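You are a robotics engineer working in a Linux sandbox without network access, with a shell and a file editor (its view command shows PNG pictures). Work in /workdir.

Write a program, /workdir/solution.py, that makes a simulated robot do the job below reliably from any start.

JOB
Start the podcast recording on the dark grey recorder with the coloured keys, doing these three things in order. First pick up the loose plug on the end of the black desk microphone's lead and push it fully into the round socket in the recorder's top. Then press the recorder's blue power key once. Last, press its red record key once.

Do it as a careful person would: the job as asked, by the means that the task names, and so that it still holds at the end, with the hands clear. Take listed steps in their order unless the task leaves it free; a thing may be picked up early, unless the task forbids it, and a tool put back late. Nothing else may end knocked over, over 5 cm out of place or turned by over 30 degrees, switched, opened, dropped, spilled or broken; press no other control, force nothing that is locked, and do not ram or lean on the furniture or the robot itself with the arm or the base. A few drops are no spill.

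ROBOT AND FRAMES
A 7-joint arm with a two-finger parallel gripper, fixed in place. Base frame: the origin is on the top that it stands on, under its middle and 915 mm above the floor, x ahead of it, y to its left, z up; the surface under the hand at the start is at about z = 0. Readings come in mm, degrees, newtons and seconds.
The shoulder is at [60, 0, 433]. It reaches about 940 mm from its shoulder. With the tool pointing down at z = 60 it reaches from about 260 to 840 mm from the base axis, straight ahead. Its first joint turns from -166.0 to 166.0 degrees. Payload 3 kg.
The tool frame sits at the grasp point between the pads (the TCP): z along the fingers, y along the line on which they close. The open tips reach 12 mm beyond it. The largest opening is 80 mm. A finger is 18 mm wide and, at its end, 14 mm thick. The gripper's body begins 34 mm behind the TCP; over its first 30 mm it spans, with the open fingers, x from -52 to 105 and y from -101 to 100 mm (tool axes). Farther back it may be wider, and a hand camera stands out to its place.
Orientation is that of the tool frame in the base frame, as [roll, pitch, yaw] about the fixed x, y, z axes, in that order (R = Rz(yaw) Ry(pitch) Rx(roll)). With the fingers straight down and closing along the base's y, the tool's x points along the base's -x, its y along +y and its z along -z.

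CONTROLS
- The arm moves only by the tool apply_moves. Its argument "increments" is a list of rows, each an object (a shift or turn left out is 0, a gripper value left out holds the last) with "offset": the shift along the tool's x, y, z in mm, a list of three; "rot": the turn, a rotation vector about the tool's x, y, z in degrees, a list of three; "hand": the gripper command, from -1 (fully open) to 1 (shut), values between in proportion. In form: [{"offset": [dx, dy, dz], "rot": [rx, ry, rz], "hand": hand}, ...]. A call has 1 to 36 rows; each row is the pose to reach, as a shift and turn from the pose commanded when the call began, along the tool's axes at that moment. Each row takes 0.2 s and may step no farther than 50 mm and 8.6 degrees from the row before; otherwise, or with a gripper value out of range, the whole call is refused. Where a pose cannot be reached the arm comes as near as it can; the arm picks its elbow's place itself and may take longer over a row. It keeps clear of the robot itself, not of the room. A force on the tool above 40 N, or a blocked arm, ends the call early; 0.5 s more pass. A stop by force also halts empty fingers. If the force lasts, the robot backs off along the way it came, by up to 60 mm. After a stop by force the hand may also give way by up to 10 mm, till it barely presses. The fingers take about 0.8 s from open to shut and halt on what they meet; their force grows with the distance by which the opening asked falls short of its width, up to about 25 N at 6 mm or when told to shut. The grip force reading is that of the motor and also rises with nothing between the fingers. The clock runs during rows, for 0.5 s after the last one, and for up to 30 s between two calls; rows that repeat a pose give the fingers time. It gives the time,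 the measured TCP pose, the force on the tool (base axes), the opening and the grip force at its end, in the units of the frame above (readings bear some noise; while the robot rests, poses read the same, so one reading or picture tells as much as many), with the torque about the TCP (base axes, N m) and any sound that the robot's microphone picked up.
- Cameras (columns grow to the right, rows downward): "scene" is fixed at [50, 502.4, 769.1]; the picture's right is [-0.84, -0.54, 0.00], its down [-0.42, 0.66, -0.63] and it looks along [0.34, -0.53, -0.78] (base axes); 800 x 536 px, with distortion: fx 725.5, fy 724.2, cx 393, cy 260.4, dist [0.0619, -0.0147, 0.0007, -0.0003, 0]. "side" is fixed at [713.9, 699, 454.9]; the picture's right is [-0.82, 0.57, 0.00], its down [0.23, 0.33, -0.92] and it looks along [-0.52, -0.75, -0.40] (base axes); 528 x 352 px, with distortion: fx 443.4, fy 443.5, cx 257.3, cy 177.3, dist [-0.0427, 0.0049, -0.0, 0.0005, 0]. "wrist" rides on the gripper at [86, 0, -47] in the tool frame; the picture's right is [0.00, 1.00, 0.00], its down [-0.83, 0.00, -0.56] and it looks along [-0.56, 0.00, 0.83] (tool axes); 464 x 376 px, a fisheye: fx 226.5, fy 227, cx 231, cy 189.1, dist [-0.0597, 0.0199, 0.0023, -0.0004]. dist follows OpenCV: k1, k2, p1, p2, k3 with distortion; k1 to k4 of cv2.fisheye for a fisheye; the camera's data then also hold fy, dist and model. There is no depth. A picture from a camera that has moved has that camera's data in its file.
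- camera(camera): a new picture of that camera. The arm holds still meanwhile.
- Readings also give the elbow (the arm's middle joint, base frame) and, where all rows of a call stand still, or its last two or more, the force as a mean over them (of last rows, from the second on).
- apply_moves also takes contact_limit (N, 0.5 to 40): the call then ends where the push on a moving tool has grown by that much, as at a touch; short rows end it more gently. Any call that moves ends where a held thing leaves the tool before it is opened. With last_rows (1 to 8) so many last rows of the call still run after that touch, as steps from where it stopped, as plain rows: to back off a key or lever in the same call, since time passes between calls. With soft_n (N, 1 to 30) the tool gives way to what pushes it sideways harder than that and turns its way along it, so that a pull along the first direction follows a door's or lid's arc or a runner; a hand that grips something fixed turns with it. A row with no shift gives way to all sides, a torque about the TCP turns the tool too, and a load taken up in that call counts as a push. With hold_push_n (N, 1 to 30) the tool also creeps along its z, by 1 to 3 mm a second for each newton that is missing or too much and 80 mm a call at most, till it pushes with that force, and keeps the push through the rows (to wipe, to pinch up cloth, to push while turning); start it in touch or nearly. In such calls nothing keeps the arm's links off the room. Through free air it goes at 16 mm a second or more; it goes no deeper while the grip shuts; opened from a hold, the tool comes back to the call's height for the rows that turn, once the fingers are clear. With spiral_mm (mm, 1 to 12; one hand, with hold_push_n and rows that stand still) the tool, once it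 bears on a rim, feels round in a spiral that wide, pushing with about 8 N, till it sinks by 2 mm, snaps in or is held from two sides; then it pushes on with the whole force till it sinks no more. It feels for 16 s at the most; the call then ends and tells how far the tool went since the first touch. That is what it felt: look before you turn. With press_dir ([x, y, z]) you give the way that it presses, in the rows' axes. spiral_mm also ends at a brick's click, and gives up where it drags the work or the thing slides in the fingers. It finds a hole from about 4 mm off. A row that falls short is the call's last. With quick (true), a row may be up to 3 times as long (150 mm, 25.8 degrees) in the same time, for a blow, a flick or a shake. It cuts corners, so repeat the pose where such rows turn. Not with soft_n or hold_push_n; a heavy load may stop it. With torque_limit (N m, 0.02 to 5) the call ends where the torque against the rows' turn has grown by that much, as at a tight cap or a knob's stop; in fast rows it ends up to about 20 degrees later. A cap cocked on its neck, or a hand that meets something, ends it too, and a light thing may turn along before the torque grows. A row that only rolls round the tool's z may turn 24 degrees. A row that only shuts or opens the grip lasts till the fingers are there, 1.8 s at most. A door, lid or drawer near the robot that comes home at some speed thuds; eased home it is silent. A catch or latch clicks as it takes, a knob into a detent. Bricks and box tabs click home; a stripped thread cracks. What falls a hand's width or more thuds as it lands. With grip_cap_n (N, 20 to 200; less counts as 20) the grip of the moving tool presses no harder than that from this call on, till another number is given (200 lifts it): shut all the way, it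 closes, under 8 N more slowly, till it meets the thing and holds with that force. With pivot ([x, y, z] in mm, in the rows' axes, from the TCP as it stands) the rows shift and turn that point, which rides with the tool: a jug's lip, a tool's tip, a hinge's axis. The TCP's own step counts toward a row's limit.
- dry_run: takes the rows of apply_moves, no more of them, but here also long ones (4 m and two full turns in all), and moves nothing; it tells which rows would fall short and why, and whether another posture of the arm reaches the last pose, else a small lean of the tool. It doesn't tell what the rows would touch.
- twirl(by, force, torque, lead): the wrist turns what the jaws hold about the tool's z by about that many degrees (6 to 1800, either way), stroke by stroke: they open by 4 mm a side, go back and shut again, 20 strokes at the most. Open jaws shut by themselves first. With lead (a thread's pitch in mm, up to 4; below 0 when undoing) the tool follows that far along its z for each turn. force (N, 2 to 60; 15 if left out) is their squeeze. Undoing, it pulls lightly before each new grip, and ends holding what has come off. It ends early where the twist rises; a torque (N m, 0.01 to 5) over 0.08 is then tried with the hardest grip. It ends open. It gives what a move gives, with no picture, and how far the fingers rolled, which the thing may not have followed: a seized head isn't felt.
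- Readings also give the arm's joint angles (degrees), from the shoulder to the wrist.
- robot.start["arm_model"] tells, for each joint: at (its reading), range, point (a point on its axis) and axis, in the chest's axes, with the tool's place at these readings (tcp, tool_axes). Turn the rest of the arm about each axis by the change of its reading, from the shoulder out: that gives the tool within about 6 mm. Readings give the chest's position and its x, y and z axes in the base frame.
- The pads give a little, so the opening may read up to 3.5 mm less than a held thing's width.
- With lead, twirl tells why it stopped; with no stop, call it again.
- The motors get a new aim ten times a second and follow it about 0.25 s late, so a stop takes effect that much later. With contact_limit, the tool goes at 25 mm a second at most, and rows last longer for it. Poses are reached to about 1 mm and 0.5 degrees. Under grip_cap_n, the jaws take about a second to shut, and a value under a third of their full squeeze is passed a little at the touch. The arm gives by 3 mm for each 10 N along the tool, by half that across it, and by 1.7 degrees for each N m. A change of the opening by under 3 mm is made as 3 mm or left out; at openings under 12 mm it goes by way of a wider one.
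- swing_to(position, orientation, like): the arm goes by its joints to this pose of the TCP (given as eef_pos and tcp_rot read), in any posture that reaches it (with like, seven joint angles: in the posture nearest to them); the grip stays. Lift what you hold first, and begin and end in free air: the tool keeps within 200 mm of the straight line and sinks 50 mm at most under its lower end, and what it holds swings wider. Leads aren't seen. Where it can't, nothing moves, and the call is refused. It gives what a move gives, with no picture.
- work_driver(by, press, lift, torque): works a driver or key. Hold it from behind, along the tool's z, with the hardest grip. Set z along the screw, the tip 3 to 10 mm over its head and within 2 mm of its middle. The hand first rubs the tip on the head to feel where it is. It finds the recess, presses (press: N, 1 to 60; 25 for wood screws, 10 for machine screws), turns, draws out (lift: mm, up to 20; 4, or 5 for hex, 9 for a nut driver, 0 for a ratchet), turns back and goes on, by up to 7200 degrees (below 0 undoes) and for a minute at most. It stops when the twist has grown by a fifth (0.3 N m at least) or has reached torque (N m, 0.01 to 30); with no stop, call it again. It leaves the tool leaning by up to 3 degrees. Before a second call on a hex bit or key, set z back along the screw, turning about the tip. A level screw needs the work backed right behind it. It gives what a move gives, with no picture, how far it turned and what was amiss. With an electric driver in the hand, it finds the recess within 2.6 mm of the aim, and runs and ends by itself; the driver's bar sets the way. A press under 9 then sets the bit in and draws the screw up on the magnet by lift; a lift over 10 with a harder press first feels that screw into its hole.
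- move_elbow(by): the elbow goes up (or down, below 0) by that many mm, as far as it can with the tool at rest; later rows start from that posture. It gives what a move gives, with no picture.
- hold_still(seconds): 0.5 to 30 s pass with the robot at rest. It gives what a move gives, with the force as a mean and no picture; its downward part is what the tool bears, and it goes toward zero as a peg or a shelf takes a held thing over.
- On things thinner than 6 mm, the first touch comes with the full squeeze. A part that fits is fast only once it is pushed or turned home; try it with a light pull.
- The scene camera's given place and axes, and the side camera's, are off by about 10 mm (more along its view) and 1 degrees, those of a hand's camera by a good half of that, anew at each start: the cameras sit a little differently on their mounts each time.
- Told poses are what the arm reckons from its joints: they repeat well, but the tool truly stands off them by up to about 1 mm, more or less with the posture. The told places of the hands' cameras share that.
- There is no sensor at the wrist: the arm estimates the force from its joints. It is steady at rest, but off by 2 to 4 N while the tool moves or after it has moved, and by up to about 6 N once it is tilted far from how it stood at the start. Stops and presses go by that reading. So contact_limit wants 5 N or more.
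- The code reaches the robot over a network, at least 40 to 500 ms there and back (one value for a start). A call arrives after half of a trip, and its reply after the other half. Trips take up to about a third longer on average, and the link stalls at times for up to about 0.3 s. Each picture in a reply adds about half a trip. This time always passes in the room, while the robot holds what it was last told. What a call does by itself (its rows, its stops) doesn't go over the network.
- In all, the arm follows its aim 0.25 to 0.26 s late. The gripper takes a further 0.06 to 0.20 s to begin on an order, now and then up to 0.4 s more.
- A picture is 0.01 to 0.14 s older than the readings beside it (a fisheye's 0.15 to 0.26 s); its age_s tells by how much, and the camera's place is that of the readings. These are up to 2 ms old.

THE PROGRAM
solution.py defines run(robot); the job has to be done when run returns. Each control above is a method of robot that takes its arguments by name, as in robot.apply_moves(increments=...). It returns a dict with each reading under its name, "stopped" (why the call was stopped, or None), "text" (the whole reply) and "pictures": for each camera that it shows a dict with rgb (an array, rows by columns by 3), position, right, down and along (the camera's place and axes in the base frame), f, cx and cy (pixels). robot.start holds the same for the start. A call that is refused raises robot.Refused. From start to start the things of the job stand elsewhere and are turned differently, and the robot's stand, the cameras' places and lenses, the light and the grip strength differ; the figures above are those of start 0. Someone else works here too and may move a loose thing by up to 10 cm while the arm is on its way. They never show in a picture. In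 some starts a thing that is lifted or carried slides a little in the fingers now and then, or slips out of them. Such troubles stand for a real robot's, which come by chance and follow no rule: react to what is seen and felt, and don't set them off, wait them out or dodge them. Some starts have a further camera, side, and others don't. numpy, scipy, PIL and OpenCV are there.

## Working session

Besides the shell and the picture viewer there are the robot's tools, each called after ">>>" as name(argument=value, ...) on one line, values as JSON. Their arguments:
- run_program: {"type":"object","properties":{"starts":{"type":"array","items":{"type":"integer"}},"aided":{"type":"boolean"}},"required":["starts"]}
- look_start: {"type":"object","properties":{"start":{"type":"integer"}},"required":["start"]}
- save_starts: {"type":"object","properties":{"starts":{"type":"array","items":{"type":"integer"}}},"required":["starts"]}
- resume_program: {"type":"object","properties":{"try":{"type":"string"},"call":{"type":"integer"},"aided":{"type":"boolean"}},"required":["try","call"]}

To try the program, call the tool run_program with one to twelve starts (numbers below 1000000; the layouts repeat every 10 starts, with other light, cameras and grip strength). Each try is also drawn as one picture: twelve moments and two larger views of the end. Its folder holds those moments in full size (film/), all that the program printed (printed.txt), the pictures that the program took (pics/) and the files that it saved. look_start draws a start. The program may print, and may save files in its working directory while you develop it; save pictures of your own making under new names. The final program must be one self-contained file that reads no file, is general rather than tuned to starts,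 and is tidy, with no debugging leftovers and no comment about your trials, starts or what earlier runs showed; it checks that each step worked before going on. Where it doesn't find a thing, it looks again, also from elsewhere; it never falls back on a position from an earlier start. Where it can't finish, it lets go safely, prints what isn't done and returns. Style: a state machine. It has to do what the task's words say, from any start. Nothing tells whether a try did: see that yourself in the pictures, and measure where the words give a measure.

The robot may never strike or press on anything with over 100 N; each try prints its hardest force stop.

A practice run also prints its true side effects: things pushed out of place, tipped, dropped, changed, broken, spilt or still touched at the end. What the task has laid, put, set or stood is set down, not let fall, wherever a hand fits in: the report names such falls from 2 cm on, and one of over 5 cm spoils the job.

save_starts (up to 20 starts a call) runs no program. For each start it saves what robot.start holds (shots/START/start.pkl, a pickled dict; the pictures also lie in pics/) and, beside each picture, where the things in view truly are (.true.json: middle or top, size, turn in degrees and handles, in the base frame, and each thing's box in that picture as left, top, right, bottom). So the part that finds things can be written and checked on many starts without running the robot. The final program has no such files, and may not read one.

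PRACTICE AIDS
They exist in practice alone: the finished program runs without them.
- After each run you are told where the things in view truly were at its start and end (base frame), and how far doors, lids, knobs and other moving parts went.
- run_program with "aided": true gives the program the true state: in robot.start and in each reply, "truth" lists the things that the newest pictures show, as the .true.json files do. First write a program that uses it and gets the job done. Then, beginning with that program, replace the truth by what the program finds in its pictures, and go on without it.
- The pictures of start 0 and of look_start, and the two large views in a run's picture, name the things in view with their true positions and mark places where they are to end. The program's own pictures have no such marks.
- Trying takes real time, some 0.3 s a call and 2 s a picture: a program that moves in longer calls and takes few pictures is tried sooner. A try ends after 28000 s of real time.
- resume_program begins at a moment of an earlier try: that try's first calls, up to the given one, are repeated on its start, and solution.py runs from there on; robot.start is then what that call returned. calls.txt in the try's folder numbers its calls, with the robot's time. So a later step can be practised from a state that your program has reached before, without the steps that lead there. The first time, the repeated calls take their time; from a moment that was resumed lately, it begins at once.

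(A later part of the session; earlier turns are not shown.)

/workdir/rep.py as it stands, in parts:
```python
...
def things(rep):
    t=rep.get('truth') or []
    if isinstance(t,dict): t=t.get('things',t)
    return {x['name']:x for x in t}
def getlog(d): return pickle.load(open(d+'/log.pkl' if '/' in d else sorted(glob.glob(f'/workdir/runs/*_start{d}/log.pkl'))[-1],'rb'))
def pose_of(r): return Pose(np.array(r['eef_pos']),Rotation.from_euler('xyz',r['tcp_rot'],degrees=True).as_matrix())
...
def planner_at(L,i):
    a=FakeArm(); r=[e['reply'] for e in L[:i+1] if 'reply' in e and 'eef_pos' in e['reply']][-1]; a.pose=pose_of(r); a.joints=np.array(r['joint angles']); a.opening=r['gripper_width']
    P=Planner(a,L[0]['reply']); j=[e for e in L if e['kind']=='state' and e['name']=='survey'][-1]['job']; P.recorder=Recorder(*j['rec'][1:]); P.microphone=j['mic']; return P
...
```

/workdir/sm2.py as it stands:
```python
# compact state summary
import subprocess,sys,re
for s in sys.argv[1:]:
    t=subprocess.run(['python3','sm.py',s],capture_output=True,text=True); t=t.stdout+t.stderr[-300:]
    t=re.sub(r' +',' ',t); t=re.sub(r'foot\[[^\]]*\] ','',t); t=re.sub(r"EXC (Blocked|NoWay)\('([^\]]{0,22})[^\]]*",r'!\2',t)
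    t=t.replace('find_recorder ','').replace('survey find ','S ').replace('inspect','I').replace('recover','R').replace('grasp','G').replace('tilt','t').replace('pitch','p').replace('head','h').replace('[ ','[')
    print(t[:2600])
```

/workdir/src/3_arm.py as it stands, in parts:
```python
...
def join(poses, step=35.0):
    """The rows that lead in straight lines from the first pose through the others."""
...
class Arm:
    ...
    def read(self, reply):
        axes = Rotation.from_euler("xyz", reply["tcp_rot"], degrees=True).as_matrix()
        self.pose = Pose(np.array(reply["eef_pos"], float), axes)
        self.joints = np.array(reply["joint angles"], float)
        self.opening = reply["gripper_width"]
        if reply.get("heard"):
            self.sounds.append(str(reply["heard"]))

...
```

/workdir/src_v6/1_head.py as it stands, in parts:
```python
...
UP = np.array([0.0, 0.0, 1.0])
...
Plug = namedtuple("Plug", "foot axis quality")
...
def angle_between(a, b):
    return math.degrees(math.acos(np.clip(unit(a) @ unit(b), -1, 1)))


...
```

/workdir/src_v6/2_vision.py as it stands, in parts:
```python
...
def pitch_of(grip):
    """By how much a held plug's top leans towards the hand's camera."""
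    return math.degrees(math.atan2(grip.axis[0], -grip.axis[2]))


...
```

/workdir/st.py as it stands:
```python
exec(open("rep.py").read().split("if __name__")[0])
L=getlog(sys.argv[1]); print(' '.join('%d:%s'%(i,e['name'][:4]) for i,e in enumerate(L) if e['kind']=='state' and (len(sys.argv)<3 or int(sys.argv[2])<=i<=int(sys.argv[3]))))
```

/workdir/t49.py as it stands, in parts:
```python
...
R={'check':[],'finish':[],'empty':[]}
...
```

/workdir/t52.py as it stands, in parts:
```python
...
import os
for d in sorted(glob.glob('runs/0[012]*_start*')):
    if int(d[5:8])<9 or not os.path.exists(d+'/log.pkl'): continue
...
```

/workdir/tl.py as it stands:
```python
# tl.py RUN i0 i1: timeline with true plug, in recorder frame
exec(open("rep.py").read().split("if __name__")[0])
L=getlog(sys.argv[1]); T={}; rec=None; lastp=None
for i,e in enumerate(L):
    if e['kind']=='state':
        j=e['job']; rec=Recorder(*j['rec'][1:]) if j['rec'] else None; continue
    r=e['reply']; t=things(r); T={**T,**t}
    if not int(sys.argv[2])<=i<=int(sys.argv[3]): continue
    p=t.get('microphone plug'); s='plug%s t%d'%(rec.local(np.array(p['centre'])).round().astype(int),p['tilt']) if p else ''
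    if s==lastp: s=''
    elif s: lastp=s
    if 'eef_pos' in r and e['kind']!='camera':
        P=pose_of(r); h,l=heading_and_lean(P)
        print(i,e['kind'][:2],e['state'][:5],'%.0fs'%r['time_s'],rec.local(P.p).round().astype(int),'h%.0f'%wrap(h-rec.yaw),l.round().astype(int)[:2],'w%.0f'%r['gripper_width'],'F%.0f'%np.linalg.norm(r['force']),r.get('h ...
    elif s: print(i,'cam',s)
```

>>> run_program(starts=[131,132,134,136,137,139], aided=true)

```text
start 131: the program ran to its end; ended at 984 s after 459 calls; force stops 0; side effects: none; picture: runs/022_start131/film.png
truly, at the start (base frame, mm): microphone plug middle [255.0, 250.0, 26.0], turned -165.0 degrees; podcast recorder middle [502.0, 106.0, 30.0], turned -135.0 degrees; recorder power key middle [422.0, 52.0, 44.0], slid to -0.0 (shut 0.0, open 2.0); record key middle [449.0, 138.0, 44.0], slid to -0.0 (shut 0.0, open 2.0); radio fader middle [490.0, 182.0, 51.0], slid to 0.0 (shut 0.0, open 70.0); desk fader middle [522.0, 214.0, 51.0], slid to 0.0 (shut 0.0, open 70.0); foam windscreen middle [315.0, -39.0, 212.0], turned -135.0 degrees; erase key middle [479.0, 108.0, 44.0], slid to -0.0 (shut 0.0, open 2.0); stop key middle [421.0, 110.0, 44.0], slid to -0.0 (shut 0.0, open 2.0); play key middle [392.0, 81.0, 44.0], slid to -0.0 (shut 0.0, open 2.0); desk microphone middle [315.0, -39.0, 108.0], turned -135.0 degrees; desk microphone cord middle [315.0, 75.0, 23.0]; lid middle [601.0, -205.0, 210.0], turned -135.0 degrees
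truly, at the end (base frame, mm): microphone plug middle [633.0, 173.0, 56.0], turned 97.0 degrees; podcast recorder middle [492.0, 123.0, 30.0], turned -126.0 degrees; recorder power key middle [422.0, 56.0, 44.0], slid to -0.0 (shut 0.0, open 2.0); record key middle [434.0, 146.0, 44.0], slid to -0.0 (shut 0.0, open 2.0); radio fader middle [467.0, 196.0, 51.0], slid to 0.0 (shut 0.0, open 70.0); desk fader middle [493.0, 232.0, 51.0], slid to 0.0 (shut 0.0, open 70.0); erase key middle [468.0, 121.0, 44.0], slid to -0.0 (shut 0.0, open 2.0); desk microphone cord middle [481.0, 98.0, 43.0]; stop key middle [411.0, 113.0, 44.0], slid to -0.0 (shut 0.0, open 2.0); play key middle [388.0, 81.0, 44.0], slid to -0.0 (shut 0.0, open 2.0); foam windscreen middle [318.0, -29.0, 212.0], turned -116.0 degrees; desk microphone middle [318.0, -29.0, 108.0], turned -116.0 degrees; podcast recorder cord middle [682.0, -53.0, 21.0]; lid middle [601.0, -205.0, 210.0], turned -135.0 degrees; water bottle middle [601.0, -205.0, 107.0], turned -135.0 degrees; podcast recorder plug middle [769.0, -133.0, 130.0], turned -135.0 degrees
truly, parts that move: recorder power key slides from 0 (shut) to 2 (open) mm: -0 at the start, -0 to -0 on the way, -0 at the end; record key slides from 0 (shut) to 2 (open) mm: -0 at the start, -0 to -0 on the way, -0 at the end; radio fader slides from 0 (shut) to 70 (open) mm: 0 at the start, 0 to 0 on the way, 0 at the end; desk fader slides from 0 (shut) to 70 (open) mm: 0 at the start, 0 to 0 on the way, 0 at the end; erase key slides from 0 (shut) to 2 (open) mm: -0 at the start, -0 to -0 on the way, -0 at the end; stop key slides from 0 (shut) to 2 (open) mm: -0 at the start, -0 to -0 on the way, -0 at the end; play key slides from 0 (shut) to 2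 (open) mm: -0 at the start, -0 to -0 on the way, -0 at the end; green spray bottle trigger turns from 0 (shut) to 20 (open) degrees: -0 at the start, -0 to -0 on the way, -0 at the end
Not done: plug in the microphone, press the power key, press the record key.

start 132: the program ran to its end; ended at 265 s after 120 calls; force stops 0; side effects: none; picture: runs/022_start132/film.png
truly, at the start (base frame, mm): microphone plug middle [252.0, 213.0, 25.0], turned 45.0 degrees; podcast recorder middle [467.0, 141.0, 30.0], turned -135.0 degrees; recorder power key middle [387.0, 87.0, 44.0], slid to -0.0 (shut 0.0, open 2.0); record key middle [414.0, 173.0, 44.0], slid to -0.0 (shut 0.0, open 2.0); foam windscreen middle [279.0, -4.0, 212.0], turned -135.0 degrees; bench disinfectant jar lid middle [467.0, -255.0, 256.0], turned -135.0 degrees; desk microphone middle [279.0, -4.0, 108.0], turned -135.0 degrees; shop pomade tin middle [481.0, -212.0, 491.0], turned -135.0 degrees; shop pomade tin lid middle [481.0, -212.0, 500.0], turned -135.0 degrees; green spray bottle trigger middle [107.0, -215.0, 190.0], turned to -0.0 degrees (shut 0.0, open 20.0); lid middle [566.0, -170.0, 210.0], turned -135.0 degrees; neck brush middle [194.0, -230.0, 65.0], turned -135.0 degrees; styling gel jar pump middle [363.0, -356.0, 162.0], slid to -0.0 (shut 0.0, open 14.0); bench disinfectant jar middle [467.0, -255.0, 118.0], turned -135.0 degrees; glass middle [329.0, -202.0, 46.0], turned -135.0 degrees; desk microphone cord middle [350.0, 87.0, 45.0]
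truly, at the end (base frame, mm): microphone plug middle [569.0, 166.0, 70.0], turned -70.0 degrees; podcast recorder middle [467.0, 141.0, 30.0], turned -135.0 degrees; recorder power key middle [387.0, 87.0, 44.0], slid to -0.0 (shut 0.0, open 2.0); record key middle [414.0, 173.0, 44.0], slid to -0.0 (shut 0.0, open 2.0); radio fader middle [455.0, 217.0, 51.0], slid to 0.0 (shut 0.0, open 70.0); erase key middle [443.0, 144.0, 44.0], slid to -0.0 (shut 0.0, open 2.0); stop key middle [385.0, 145.0, 44.0], slid to -0.0 (shut 0.0, open 2.0); play key middle [357.0, 117.0, 44.0], slid to -0.0 (shut 0.0, open 2.0); desk fader middle [486.0, 249.0, 51.0], slid to 0.0 (shut 0.0, open 70.0); foam windscreen middle [279.0, -4.0, 212.0], turned -135.0 degrees; desk microphone cord middle [485.0, 29.0, 41.0]; desk microphone middle [279.0, -4.0, 108.0], turned -135.0 degrees; lid middle [566.0, -170.0, 210.0], turned -135.0 degrees; podcast recorder cord middle [643.0, -31.0, 20.0]; water bottle middle [566.0, -170.0, 107.0], turned -135.0 degrees; tool cabinet top drawer middle [273.0, 144.0, -150.0], slid to 0.0 (shut 0.0, open 430.0)
truly, parts that move: recorder power key slides from 0 (shut) to 2 (open) mm: -0 at the start, -0 to -0 on the way, -0 at the end; record key slides from 0 (shut) to 2 (open) mm: -0 at the start, -0 to -0 on the way, -0 at the end; green spray bottle trigger turns from 0 (shut) to 20 (open) degrees: -0 at the start, -0 to -0 on the way, -0 at the end; styling gel jar pump slides from 0 (shut) to 14 (open) mm: -0 at the start, -0 to -0 on the way, -0 at the end; radio fader slides from 0 (shut) to 70 (open) mm: 0 at the start, 0 to 0 on the way, 0 at the end; stop key slides from 0 (shut) to 2 (open) mm: -0 at the start, -0 to -0 on the way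, -0 at the end; play key slides from 0 (shut) to 2 (open) mm: -0 at the start, -0 to -0 on the way, -0 at the end; erase key slides from 0 (shut) to 2 (open) mm: -0 at the start, -0 to -0 on the way, -0 at the end
Interrupted in lift: there is no free way
The microphone is plugged in, and the power key and the record key have each been pressed once.

start 134: the program ran to its end; ended at 238 s after 123 calls; force stops 0; side effects: none; picture: runs/022_start134/film.png
truly, at the start (base frame, mm): microphone plug middle [288.0, 227.0, 25.0], turned 51.0 degrees; podcast recorder middle [502.0, 106.0, 30.0], turned -135.0 degrees; recorder power key middle [422.0, 52.0, 44.0], slid to -0.0 (shut 0.0, open 2.0); record key middle [449.0, 138.0, 44.0], slid to -0.0 (shut 0.0, open 2.0); radio fader middle [490.0, 182.0, 51.0], slid to 0.0 (shut 0.0, open 70.0); desk fader middle [522.0, 214.0, 51.0], slid to 0.0 (shut 0.0, open 70.0); foam windscreen middle [315.0, -39.0, 212.0], turned -135.0 degrees; stop key middle [421.0, 110.0, 44.0], slid to -0.0 (shut 0.0, open 2.0); erase key middle [479.0, 108.0, 44.0], slid to -0.0 (shut 0.0, open 2.0); play key middle [392.0, 81.0, 44.0], slid to -0.0 (shut 0.0, open 2.0); desk microphone cord middle [371.0, 76.0, 44.0]; desk microphone middle [315.0, -39.0, 108.0], turned -135.0 degrees
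truly, at the end (base frame, mm): microphone plug middle [604.0, 131.0, 70.0], turned -58.0 degrees; podcast recorder middle [502.0, 106.0, 30.0], turned -135.0 degrees; recorder power key middle [422.0, 52.0, 44.0], slid to -0.0 (shut 0.0, open 2.0); record key middle [449.0, 138.0, 44.0], slid to -0.0 (shut 0.0, open 2.0); radio fader middle [490.0, 182.0, 51.0], slid to 0.0 (shut 0.0, open 70.0); erase key middle [479.0, 108.0, 44.0], slid to -0.0 (shut 0.0, open 2.0); stop key middle [421.0, 110.0, 44.0], slid to -0.0 (shut 0.0, open 2.0); play key middle [392.0, 81.0, 44.0], slid to -0.0 (shut 0.0, open 2.0); desk microphone cord middle [478.0, 30.0, 57.0]; desk fader middle [522.0, 214.0, 51.0], slid to 0.0 (shut 0.0, open 70.0); foam windscreen middle [315.0, -39.0, 212.0], turned -135.0 degrees; desk microphone middle [315.0, -39.0, 108.0], turned -135.0 degrees; lid middle [601.0, -205.0, 210.0], turned -135.0 degrees; podcast recorder cord middle [679.0, -66.0, 20.0]; water bottle middle [601.0, -205.0, 107.0], turned -135.0 degrees; podcast recorder plug middle [769.0, -133.0, 130.0], turned -135.0 degrees
truly, parts that move: recorder power key slides from 0 (shut) to 2 (open) mm: -0 at the start, -0 to -0 on the way, -0 at the end; record key slides from 0 (shut) to 2 (open) mm: -0 at the start, -0 to -0 on the way, -0 at the end; radio fader slides from 0 (shut) to 70 (open) mm: 0 at the start, 0 to 0 on the way, 0 at the end; desk fader slides from 0 (shut) to 70 (open) mm: 0 at the start, 0 to 0 on the way, 0 at the end; stop key slides from 0 (shut) to 2 (open) mm: -0 at the start, -0 to -0 on the way, -0 at the end; erase key slides from 0 (shut) to 2 (open) mm: -0 at the start, -0 to -0 on the way, -0 at the end; play key slides from 0 (shut) to 2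 (open) mm: -0 at the start, -0 to -0 on the way, -0 at the end; mirror light switch turns from -8 (shut) to 8 (open) degrees: 8 at the start, 8 to 8 on the way, 8 at the end
Interrupted in lift: there is no free way
The microphone is plugged in, and the power key and the record key have each been pressed once.

start 136: the program ran to its end; ended at 1010 s after 531 calls; force stops 0; side effects: none; picture: runs/022_start136/film.png
truly, at the start (base frame, mm): microphone plug middle [336.0, 211.0, 25.0], turned 69.0 degrees; podcast recorder middle [431.0, 35.0, 30.0], turned -135.0 degrees; recorder power key middle [351.0, -19.0, 44.0], slid to -0.0 (shut 0.0, open 2.0); record key middle [378.0, 67.0, 44.0], slid to -0.0 (shut 0.0, open 2.0); desk fader middle [451.0, 143.0, 51.0], slid to 0.0 (shut 0.0, open 70.0); radio fader middle [419.0, 111.0, 51.0], slid to 0.0 (shut 0.0, open 70.0); erase key middle [408.0, 37.0, 44.0], slid to -0.0 (shut 0.0, open 2.0); stop key middle [350.0, 39.0, 44.0], slid to -0.0 (shut 0.0, open 2.0); desk microphone cord middle [341.0, 17.0, 52.0]
truly, at the end (base frame, mm): microphone plug middle [280.0, 212.0, 10.0], turned 102.0 degrees; podcast recorder middle [431.0, 35.0, 30.0], turned -135.0 degrees; recorder power key middle [351.0, -19.0, 44.0], slid to -0.0 (shut 0.0, open 2.0); record key middle [378.0, 67.0, 44.0], slid to -0.0 (shut 0.0, open 2.0); radio fader middle [419.0, 111.0, 51.0], slid to 0.0 (shut 0.0, open 70.0); desk fader middle [451.0, 143.0, 51.0], slid to 0.0 (shut 0.0, open 70.0); stop key middle [350.0, 39.0, 44.0], slid to -0.0 (shut 0.0, open 2.0); desk microphone cord middle [284.0, 18.0, 36.0]; play key middle [322.0, 11.0, 44.0], slid to -0.0 (shut 0.0, open 2.0);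 erase key middle [408.0, 37.0, 44.0], slid to -0.0 (shut 0.0, open 2.0); foam windscreen middle [244.0, -110.0, 212.0], turned -135.0 degrees; desk microphone middle [244.0, -110.0, 108.0], turned -135.0 degrees
truly, parts that move: recorder power key slides from 0 (shut) to 2 (open) mm: -0 at the start, -0 to -0 on the way, -0 at the end; record key slides from 0 (shut) to 2 (open) mm: -0 at the start, -0 to -0 on the way, -0 at the end; desk fader slides from 0 (shut) to 70 (open) mm: 0 at the start, 0 to 0 on the way, 0 at the end; radio fader slides from 0 (shut) to 70 (open) mm: 0 at the start, 0 to 0 on the way, 0 at the end; erase key slides from 0 (shut) to 2 (open) mm: -0 at the start, -0 to -0 on the way, -0 at the end; stop key slides from 0 (shut) to 2 (open) mm: -0 at the start, -0 to -0 on the way, -0 at the end; play key slides from 0 (shut) to 2 (open) mm: -0 at the start, -0 to -0 on the way, -0 at the end; mirror light switch turns from -8 (shut) to 8 (open) degrees: 8 at the start, 8 to 8 on the way, 8 at the end
Interrupted in inspect_plug: it found no way there; nothing moved
Not done: plug in the microphone, press the power key, press the record key.

start 137: the program ran to its end; ended at 330 s after 134 calls; force stops 0; side effects: none; picture: runs/022_start137/film.png
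truly, at the start (base frame, mm): microphone plug middle [240.0, 165.0, 25.0], turned -167.0 degrees; podcast recorder middle [431.0, 35.0, 30.0], turned -135.0 degrees; recorder power key middle [351.0, -19.0, 44.0], slid to -0.0 (shut 0.0, open 2.0); record key middle [378.0, 67.0, 44.0], slid to -0.0 (shut 0.0, open 2.0); foam windscreen middle [244.0, -110.0, 212.0], turned -135.0 degrees; lid middle [530.0, -276.0, 210.0], turned -135.0 degrees; bench disinfectant jar lid middle [431.0, -361.0, 256.0], turned -135.0 degrees; desk microphone middle [244.0, -110.0, 108.0], turned -135.0 degrees; water bottle middle [530.0, -276.0, 107.0], turned -135.0 degrees; bench disinfectant jar middle [431.0, -361.0, 118.0], turned -135.0 degrees; play key middle [322.0, 11.0, 44.0], slid to -0.0 (shut 0.0, open 2.0); erase key middle [408.0, 37.0, 44.0], slid to -0.0 (shut 0.0, open 2.0); stop key middle [350.0, 39.0, 44.0], slid to -0.0 (shut 0.0, open 2.0); desk microphone cord middle [277.0, -6.0, 23.0]; podcast recorder plug middle [699.0, -204.0, 130.0], turned -135.0 degrees; glass middle [293.0, -308.0, 46.0], turned -135.0 degrees
truly, at the end (base frame, mm): microphone plug middle [534.0, 60.0, 70.0], turned -144.0 degrees; podcast recorder middle [431.0, 35.0, 30.0], turned -135.0 degrees; recorder power key middle [352.0, -19.0, 44.0], slid to -0.0 (shut 0.0, open 2.0); record key middle [378.0, 67.0, 44.0], slid to -0.0 (shut 0.0, open 2.0); radio fader middle [419.0, 111.0, 51.0], slid to 0.0 (shut 0.0, open 70.0); erase key middle [408.0, 37.0, 44.0], slid to -0.0 (shut 0.0, open 2.0); stop key middle [350.0, 39.0, 44.0], slid to -0.0 (shut 0.0, open 2.0); desk microphone cord middle [407.0, -39.0, 58.0]; play key middle [322.0, 11.0, 44.0], slid to -0.0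 (shut 0.0, open 2.0); desk fader middle [451.0, 143.0, 51.0], slid to 0.0 (shut 0.0, open 70.0); foam windscreen middle [244.0, -110.0, 212.0], turned -135.0 degrees; desk microphone middle [244.0, -110.0, 108.0], turned -135.0 degrees; lid middle [530.0, -276.0, 210.0], turned -135.0 degrees; podcast recorder cord middle [608.0, -137.0, 20.0]; water bottle middle [530.0, -276.0, 107.0], turned -135.0 degrees; podcast recorder plug middle [699.0, -204.0, 130.0], turned -135.0 degrees
truly, parts that move: recorder power key slides from 0 (shut) to 2 (open) mm: -0 at the start, -0 to -0 on the way, -0 at the end; record key slides from 0 (shut) to 2 (open) mm: -0 at the start, -0 to -0 on the way, -0 at the end; play key slides from 0 (shut) to 2 (open) mm: -0 at the start, -0 to -0 on the way, -0 at the end; erase key slides from 0 (shut) to 2 (open) mm: -0 at the start, -0 to -0 on the way, -0 at the end; stop key slides from 0 (shut) to 2 (open) mm: -0 at the start, -0 to -0 on the way, -0 at the end; radio fader slides from 0 (shut) to 70 (open) mm: 0 at the start, 0 to 0 on the way, 0 at the end; desk fader slides from 0 (shut) to 70 (open) mm: 0 at the start, 0 to 0 on the way, 0 at the end; mirror light switch turns from -8 (shut) to 8 (open) degrees: 8 at the start, 8 to 8 on the way, 8 at the end
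Interrupted in lift: there is no free way
The microphone is plugged in, and the power key and the record key have each been pressed once.

start 139: the program ran to its end; ended at 209 s after 109 calls; force stops 1, the hardest at 40 N; side effects: none; picture: runs/022_start139/film.png
truly, at the start (base frame, mm): microphone plug middle [476.0, 99.0, 68.0], turned -166.0 degrees; podcast recorder middle [431.0, 35.0, 30.0], turned -135.0 degrees; recorder power key middle [351.0, -19.0, 44.0], slid to -0.0 (shut 0.0, open 2.0); record key middle [378.0, 67.0, 44.0], slid to -0.0 (shut 0.0, open 2.0); foam windscreen middle [244.0, -110.0, 212.0], turned -135.0 degrees; lid middle [530.0, -276.0, 210.0], turned -135.0 degrees; bench disinfectant jar lid middle [431.0, -361.0, 256.0], turned -135.0 degrees; desk microphone middle [244.0, -110.0, 108.0], turned -135.0 degrees; desk microphone cord middle [406.0, -64.0, 55.0]; bench disinfectant jar middle [431.0, -361.0, 118.0], turned -135.0 degrees; water bottle middle [530.0, -276.0, 107.0], turned -135.0 degrees; play key middle [322.0, 11.0, 44.0], slid to -0.0 (shut 0.0, open 2.0); glass middle [294.0, -308.0, 46.0], turned -135.0 degrees; stop key middle [350.0, 39.0, 44.0], slid to -0.0 (shut 0.0, open 2.0); erase key middle [408.0, 38.0, 44.0], slid to -0.0 (shut 0.0, open 2.0); styling gel jar pump middle [328.0, -462.0, 162.0], slid to -0.0 (shut 0.0, open 14.0)
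truly, at the end (base frame, mm): microphone plug middle [534.0, 60.0, 70.0], turned -129.0 degrees; podcast recorder middle [431.0, 35.0, 30.0], turned -135.0 degrees; recorder power key middle [351.0, -19.0, 44.0], slid to -0.0 (shut 0.0, open 2.0); record key middle [378.0, 67.0, 44.0], slid to -0.0 (shut 0.0, open 2.0); radio fader middle [419.0, 111.0, 51.0], slid to 0.0 (shut 0.0, open 70.0); erase key middle [408.0, 38.0, 44.0], slid to -0.0 (shut 0.0, open 2.0); stop key middle [350.0, 39.0, 44.0], slid to -0.0 (shut 0.0, open 2.0); play key middle [322.0, 11.0, 44.0], slid to -0.0 (shut 0.0, open 2.0); desk fader middle [452.0, 142.0, 51.0], slid to 0.7 (shut 0.0, open 70.0); foam windscreen middle [244.0, -110.0, 212.0], turned -135.0 degrees; desk microphone cord middle [440.0, -93.0, 40.0]; desk microphone middle [244.0, -110.0, 108.0], turned -135.0 degrees; lid middle [530.0, -276.0, 210.0], turned -135.0 degrees; podcast recorder cord middle [608.0, -137.0, 20.0]; water bottle middle [530.0, -276.0, 107.0], turned -135.0 degrees; podcast recorder plug middle [699.0, -204.0, 130.0], turned -135.0 degrees
truly, parts that move: recorder power key slides from 0 (shut) to 2 (open) mm: -0 at the start, -0 to -0 on the way, -0 at the end; record key slides from 0 (shut) to 2 (open) mm: -0 at the start, -0 to -0 on the way, -0 at the end; play key slides from 0 (shut) to 2 (open) mm: -0 at the start, -0 to -0 on the way, -0 at the end; stop key slides from 0 (shut) to 2 (open) mm: -0 at the start, -0 to -0 on the way, -0 at the end; erase key slides from 0 (shut) to 2 (open) mm: -0 at the start, -0 to -0 on the way, -0 at the end; styling gel jar pump slides from 0 (shut) to 14 (open) mm: -0 at the start, -0 to -0 on the way, -0 at the end; radio fader slides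 from 0 (shut) to 70 (open) mm: 0 at the start, 0 to 0 on the way, 0 at the end; desk fader slides from 0 (shut) to 70 (open) mm: 0 at the start, 0 to 0.7 on the way, 0.7 at the end
Interrupted in lift: stopped in row 8: the force on the tool passed its limit at 40 N (the readings are from after the stop); the commanded pose is now the measured one
The microphone is plugged in, and the power key and the record key have each been pressed once.
```

```bash
cd /workdir && python3 sm2.py 131 136 | cut -c1-1500; python3 st.py 131 0 300;  python3 st.py 136 0 160
```

```text
131 survey find{18s} I[q0.83 at[73 -276 26] t4/4 err[0.2 0.8 0.9]] G[p15 h-24] I I[q0.91 at[28 -253 10] t90/91 err[-0.1 0.9 -0.5]] G[p68 h149] lift[p47 q0.77 err[1.5 -0.9 1.1] t90/70] carry aim[p49 q0.87 err[3.2 0. 0.9] t67/49] insert[z52 t22] rock[z45 t3 snap] release check[pop] survey find{11s} I I I I I I survey find{12s} I I I I I I survey find{12s} I I I I I survey find{11s} I I I I survey find{11s} I I I I survey find{12s} I I I I survey find{11s} I I I I survey find{12s} I I I I survey find{11s} give_up

136 survey find{16s} I[q0.91 at[-57 -192 25] t0/1 err[0.4 0. -1.2]] G[p5 h112] I I[q0.87 at[-18 -232 10] t90/91 err[-0.7 -0.2 -1.3]] G I[q0.85 at[-18 -232 10] t90/91 err[-1. -0.1 -0.8]] G I[q0.89 at[-18 -232 10] t90/92 err[-0.8 -0. -0.9]] G I I survey find{12s} I I I I survey find{12s} I I[q0.95 at[-19 -232 10] t90/91 err[-0.9 -0.3 -0.2]] G I[q0.89 at[-19 -232 10] t90/90 err[-1. -0. -0.9]] G I[q0.83 at[-19 -232 10] t90/90 err[-1.1 0. -1.4]] G I[q0.83 at[-19 -232 10] t90/91 err[-0.8 0. -1.3]] G I[q0.80 at[-19 -232 10] t90/89 err[-0.9 -0.1 -0.9]] G I[q0.83 at[-19 -232 10] t90/90 err[-1.1 -0.1 -1.1]] G I[q0.83 at[-19 -232 10] t90/90 err[-1. 0.2 -1.5]] G I[q0.84 at[-19 -232 10] t90/90 err[-0.8 0.1 -1.2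]] G I[q0.83 at[-19 -232 10] t90/90 err[-1. 0. -1.1]] G I[q0.85 at[-19 -232 10] t90/91 err[-1. 0. -1.3]] G I[q0.82 at[-19 -232 10] t90/90 err[-0.9 0.1 -1.3]] G I I survey find{11s} I I I I I survey find{10s} I I I I survey find{11s} I[EXC Blocked(Refused('it found no way there; nothing moved'))] R[at[-18 -232 10] t90] survey find{10s} I[q0.94 at[-19 -232 10] t90/92 err[-0.9 -0.3 -1. ]] give_up

2:find 17:surv 18:find 30:insp 40:gras 59:insp 74:insp 84:gras 87:lift 90:carr 93:aim 98:inse 109:rock 112:rele 119:chec 134:surv 135:find 142:insp 149:insp 160:insp 170:insp 178:insp 179:insp 194:surv 195:find 202:insp 210:insp 217:insp 227:insp 238:insp 239:insp 255:surv 256:find 267:insp 278:insp 285:insp 294:insp 295:insp
2:find 17:surv 18:find 32:insp 42:gras 65:insp 80:insp 85:gras 100:insp 105:gras 120:insp 125:gras 138:insp 139:insp 155:surv 156:find
```

```bash
cd /workdir && python3 tl.py 131 75 122; cat pv.py; python3 pv.py 131 84 135
```

```text
75 ap grasp 125s [  29 -227  170] h86 [0 0] w80 F1   plug[  28 -253   10] t90
76 sw grasp 127s [  18 -247  170] h148 [  0 -23] w80 F3   
77 ap grasp 129s [  19 -248  106] h148 [  0 -23] w80 F2   
79 ap grasp 131s [  19 -248  106] h148 [  0 -23] w40 F2   
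80 ap grasp 133s [  18 -247   32] h148 [  0 -23] w40 F2   
81 ap grasp 134s [  18 -248   32] h148 [  0 -23] w26 F2   
82 ap grasp 136s [  19 -248   17] h149 [  0 -23] w26 F1   
83 ap grasp 137s [  19 -248   17] h149 [  0 -23] w18 F1   plug[  27 -253    9] t90
85 ap lift 139s [  36 -231   66] h149 [  0 -23] w18 F1   plug[  45 -236   59] t90
88 ap carry 142s [  84 -184  228] h148 [-1 -4] w18 F3   plug[  89 -188  218] t71
89 ap carry 147s [-19  78 111] h70 [0 0] w18 F1   plug[-20  72 101] t68
91 ap aim 148s [-17  79 111] h70 [0 0] w18 F1   plug[-20  72 100] t67
94 ap inser 151s [-92  49 118] h70 [ 0 49] w18 F1   plug[-90  53 102] t19
95 ap inser 152s [-92  49 101] h70 [ 0 49] w18 F4   plug[-91  53  85] t19
96 ap inser 153s [-92  49 101] h70 [ 0 49] w18 F8   plug[-90  53  85] t19
97 ap inser 171s [-89  58  90] h70 [ 1 50] w18 F2  stopped in row 5: it sank and bears agai plug[-87  63  77] t22
99 ap rock 172s [-88  59  90] h70 [ 1 44] w18 F5   plug[-87  63  77] t24
100 ap rock 189s [-88  59  90] h71 [ 1 44] w18 F8   
101 ap rock 191s [-90  54  90] h71 [ 1 56] w18 F8   plug[-88  60  79] t13
102 ap rock 208s [-90  54  90] h71 [ 1 56] w18 F10   plug[-88  60  78] t14
103 ap rock 210s [-88  62  90] h71 [ 1 38] w18 F13   plug[-87  65  77] t29
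104 ap rock 227s [-88  62  90] h71 [ 1 38] w18 F9   plug[-87  65  77] t31
105 ap rock 228s [-87  64  90] h71 [ 1 32] w18 F14   plug[-87  66  77] t33
106 ap rock 245s [-87  64  90] h72 [ 0 32] w18 F10   plug[-87  66  77] t35
107 ap rock 248s [-93  49  88] h71 [ 1 62] w18 F5   plug[-90  58  79] t4
108 ap rock 252s [-92  48  80] h71 [ 1 63] w18 F5 snap stopped in row 5: it sank and bears agai plug[-90  56  70] t3
110 ap relea 253s [-92  48  80] h71 [ 1 63] w80 F3   
111 ap relea 256s [-107   12  177] h71 [ 2 63] w80 F8   plug[-96  29  86] t10
113 ap check 258s [-108   11  287] h71 [ 1 63] w80 F2 pop  plug[-140   46   56] t72
114 sw check 263s [-19  -9 285] h-70 [0 0] w80 F3   
115 ap check 265s [-19 -10 195] h-70 [0 0] w80 F2   
120 sw surve 267s [  70 -137  294] h-70 [ 0 20] w80 F3   plug[-122   87   56] t72
122 sw surve 269s [ 75 -53 305] h3 [ 0 25] w80 F1   
# pv.py RUN i0 i1 [states] : pictures with true plug marked
exec(open("rep.py").read().split("if __name__")[0])
L=getlog(sys.argv[1]); i0,i1=map(int,sys.argv[2:4]); ims=[]
for v in views_of(L):
    if i0<=v.i<=i1 and v.camera=='wrist' and (len(sys.argv)<5 or v.state in sys.argv[4:]):
        im=gam(v.lens['rgb']).copy(); p=v.truth.get('microphone plug')
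        if p: cv2.circle(im,tuple(v.project(np.array(p['centre'],float)).round().astype(int)),34,(0,255,0),1)
        ims.append(lab(im,f'{v.i} {v.state}'))
save(tile(ims[:12],4,400)); print(len(ims))
8
```

View /workdir/view/a.png

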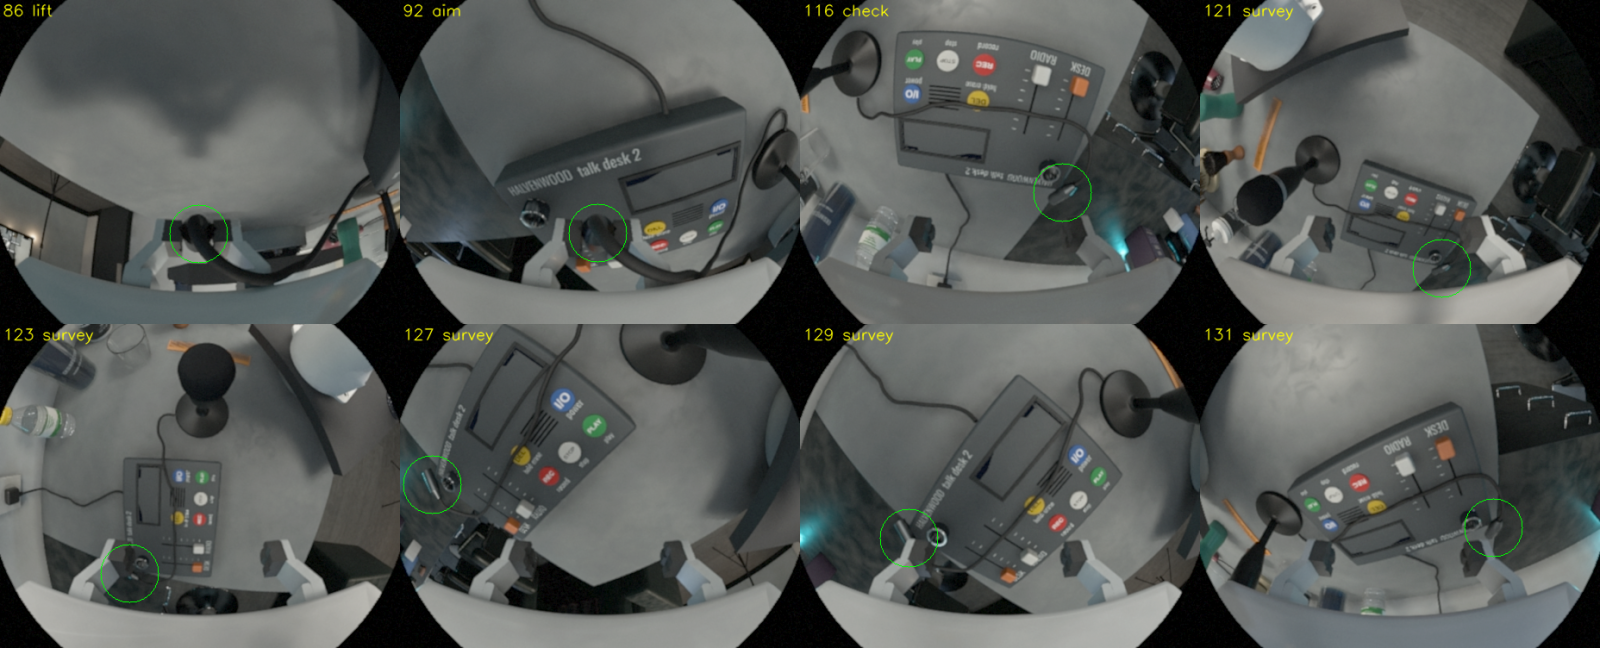

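```bash
cd /workdir && python3 pv.py 136 65 106; cat > t53.py <<'EOF'
exec(open("rep.py").read().split("if __name__")[0])
import os
for d in sorted(glob.glob('runs/0[012]*_start*')):
    if int(d[5:8])<9 or not os.path.exists(d+'/log.pkl'): continue
    L=getlog(d); out=[]; T={}; p0=0
    for i,e in enumerate(L):
        if 'reply' in e:
            T={**T,**things(e['reply'])}
            if 'eef_pos' in e['reply']: P=pose_of(e['reply']); w=e['reply']['gripper_width']
            continue
        j=e['job']
        if e['name']=='grasp' and e['next']=='lift':
            p0=pitch_of(Plug(*j['grip']))
            if p0>40: out.append('| p%.0f'%p0)
        if e['name'] in('lift','aim') and p0>40 and w>14:
            g=Plug(*j['grip']); out.append('%s%.0f(t%.0f/%.0f)'%(e['name'][0],pitch_of(g),T['microphone plug']['tilt'],angle_between(P.R@g.axis,UP)))
    if out: print(d[5:].replace('_start',':'),' '.join(out))
EOF
python3 t53.py
```

```text
8
010:46 | p45 l47(t49/51) a47(t40/47)
011:50 | p82 l67(t58/42) a68(t82/68)
011:53 | p45 l51(t31/68) a52(t14/52) a63(t16/63) a57(t27/57)
013:70 | p82 l58(t55/30)
013:72 | p82 | p90 l88(t92/88)
014:76 | p45 l52(t47/53) | p45 l51(t52/57) a53(t46/53) a63(t57/63)
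014:77 | p90 l91(t54/55) | p90 l90(t52/51) | p90 l91(t48/48) a86(t91/86)
015:87 | p90
021:120 | p90 l89(t90/89) a100(t91/100) | p90 l93(t106/93) a107(t106/107) | p90 l88(t90/89) a88(t89/88) a95(t89/95)
021:125 | p45 l51(t48/53) a48(t46/48)
022:131 | p68 l47(t90/70) a49(t67/49)
```

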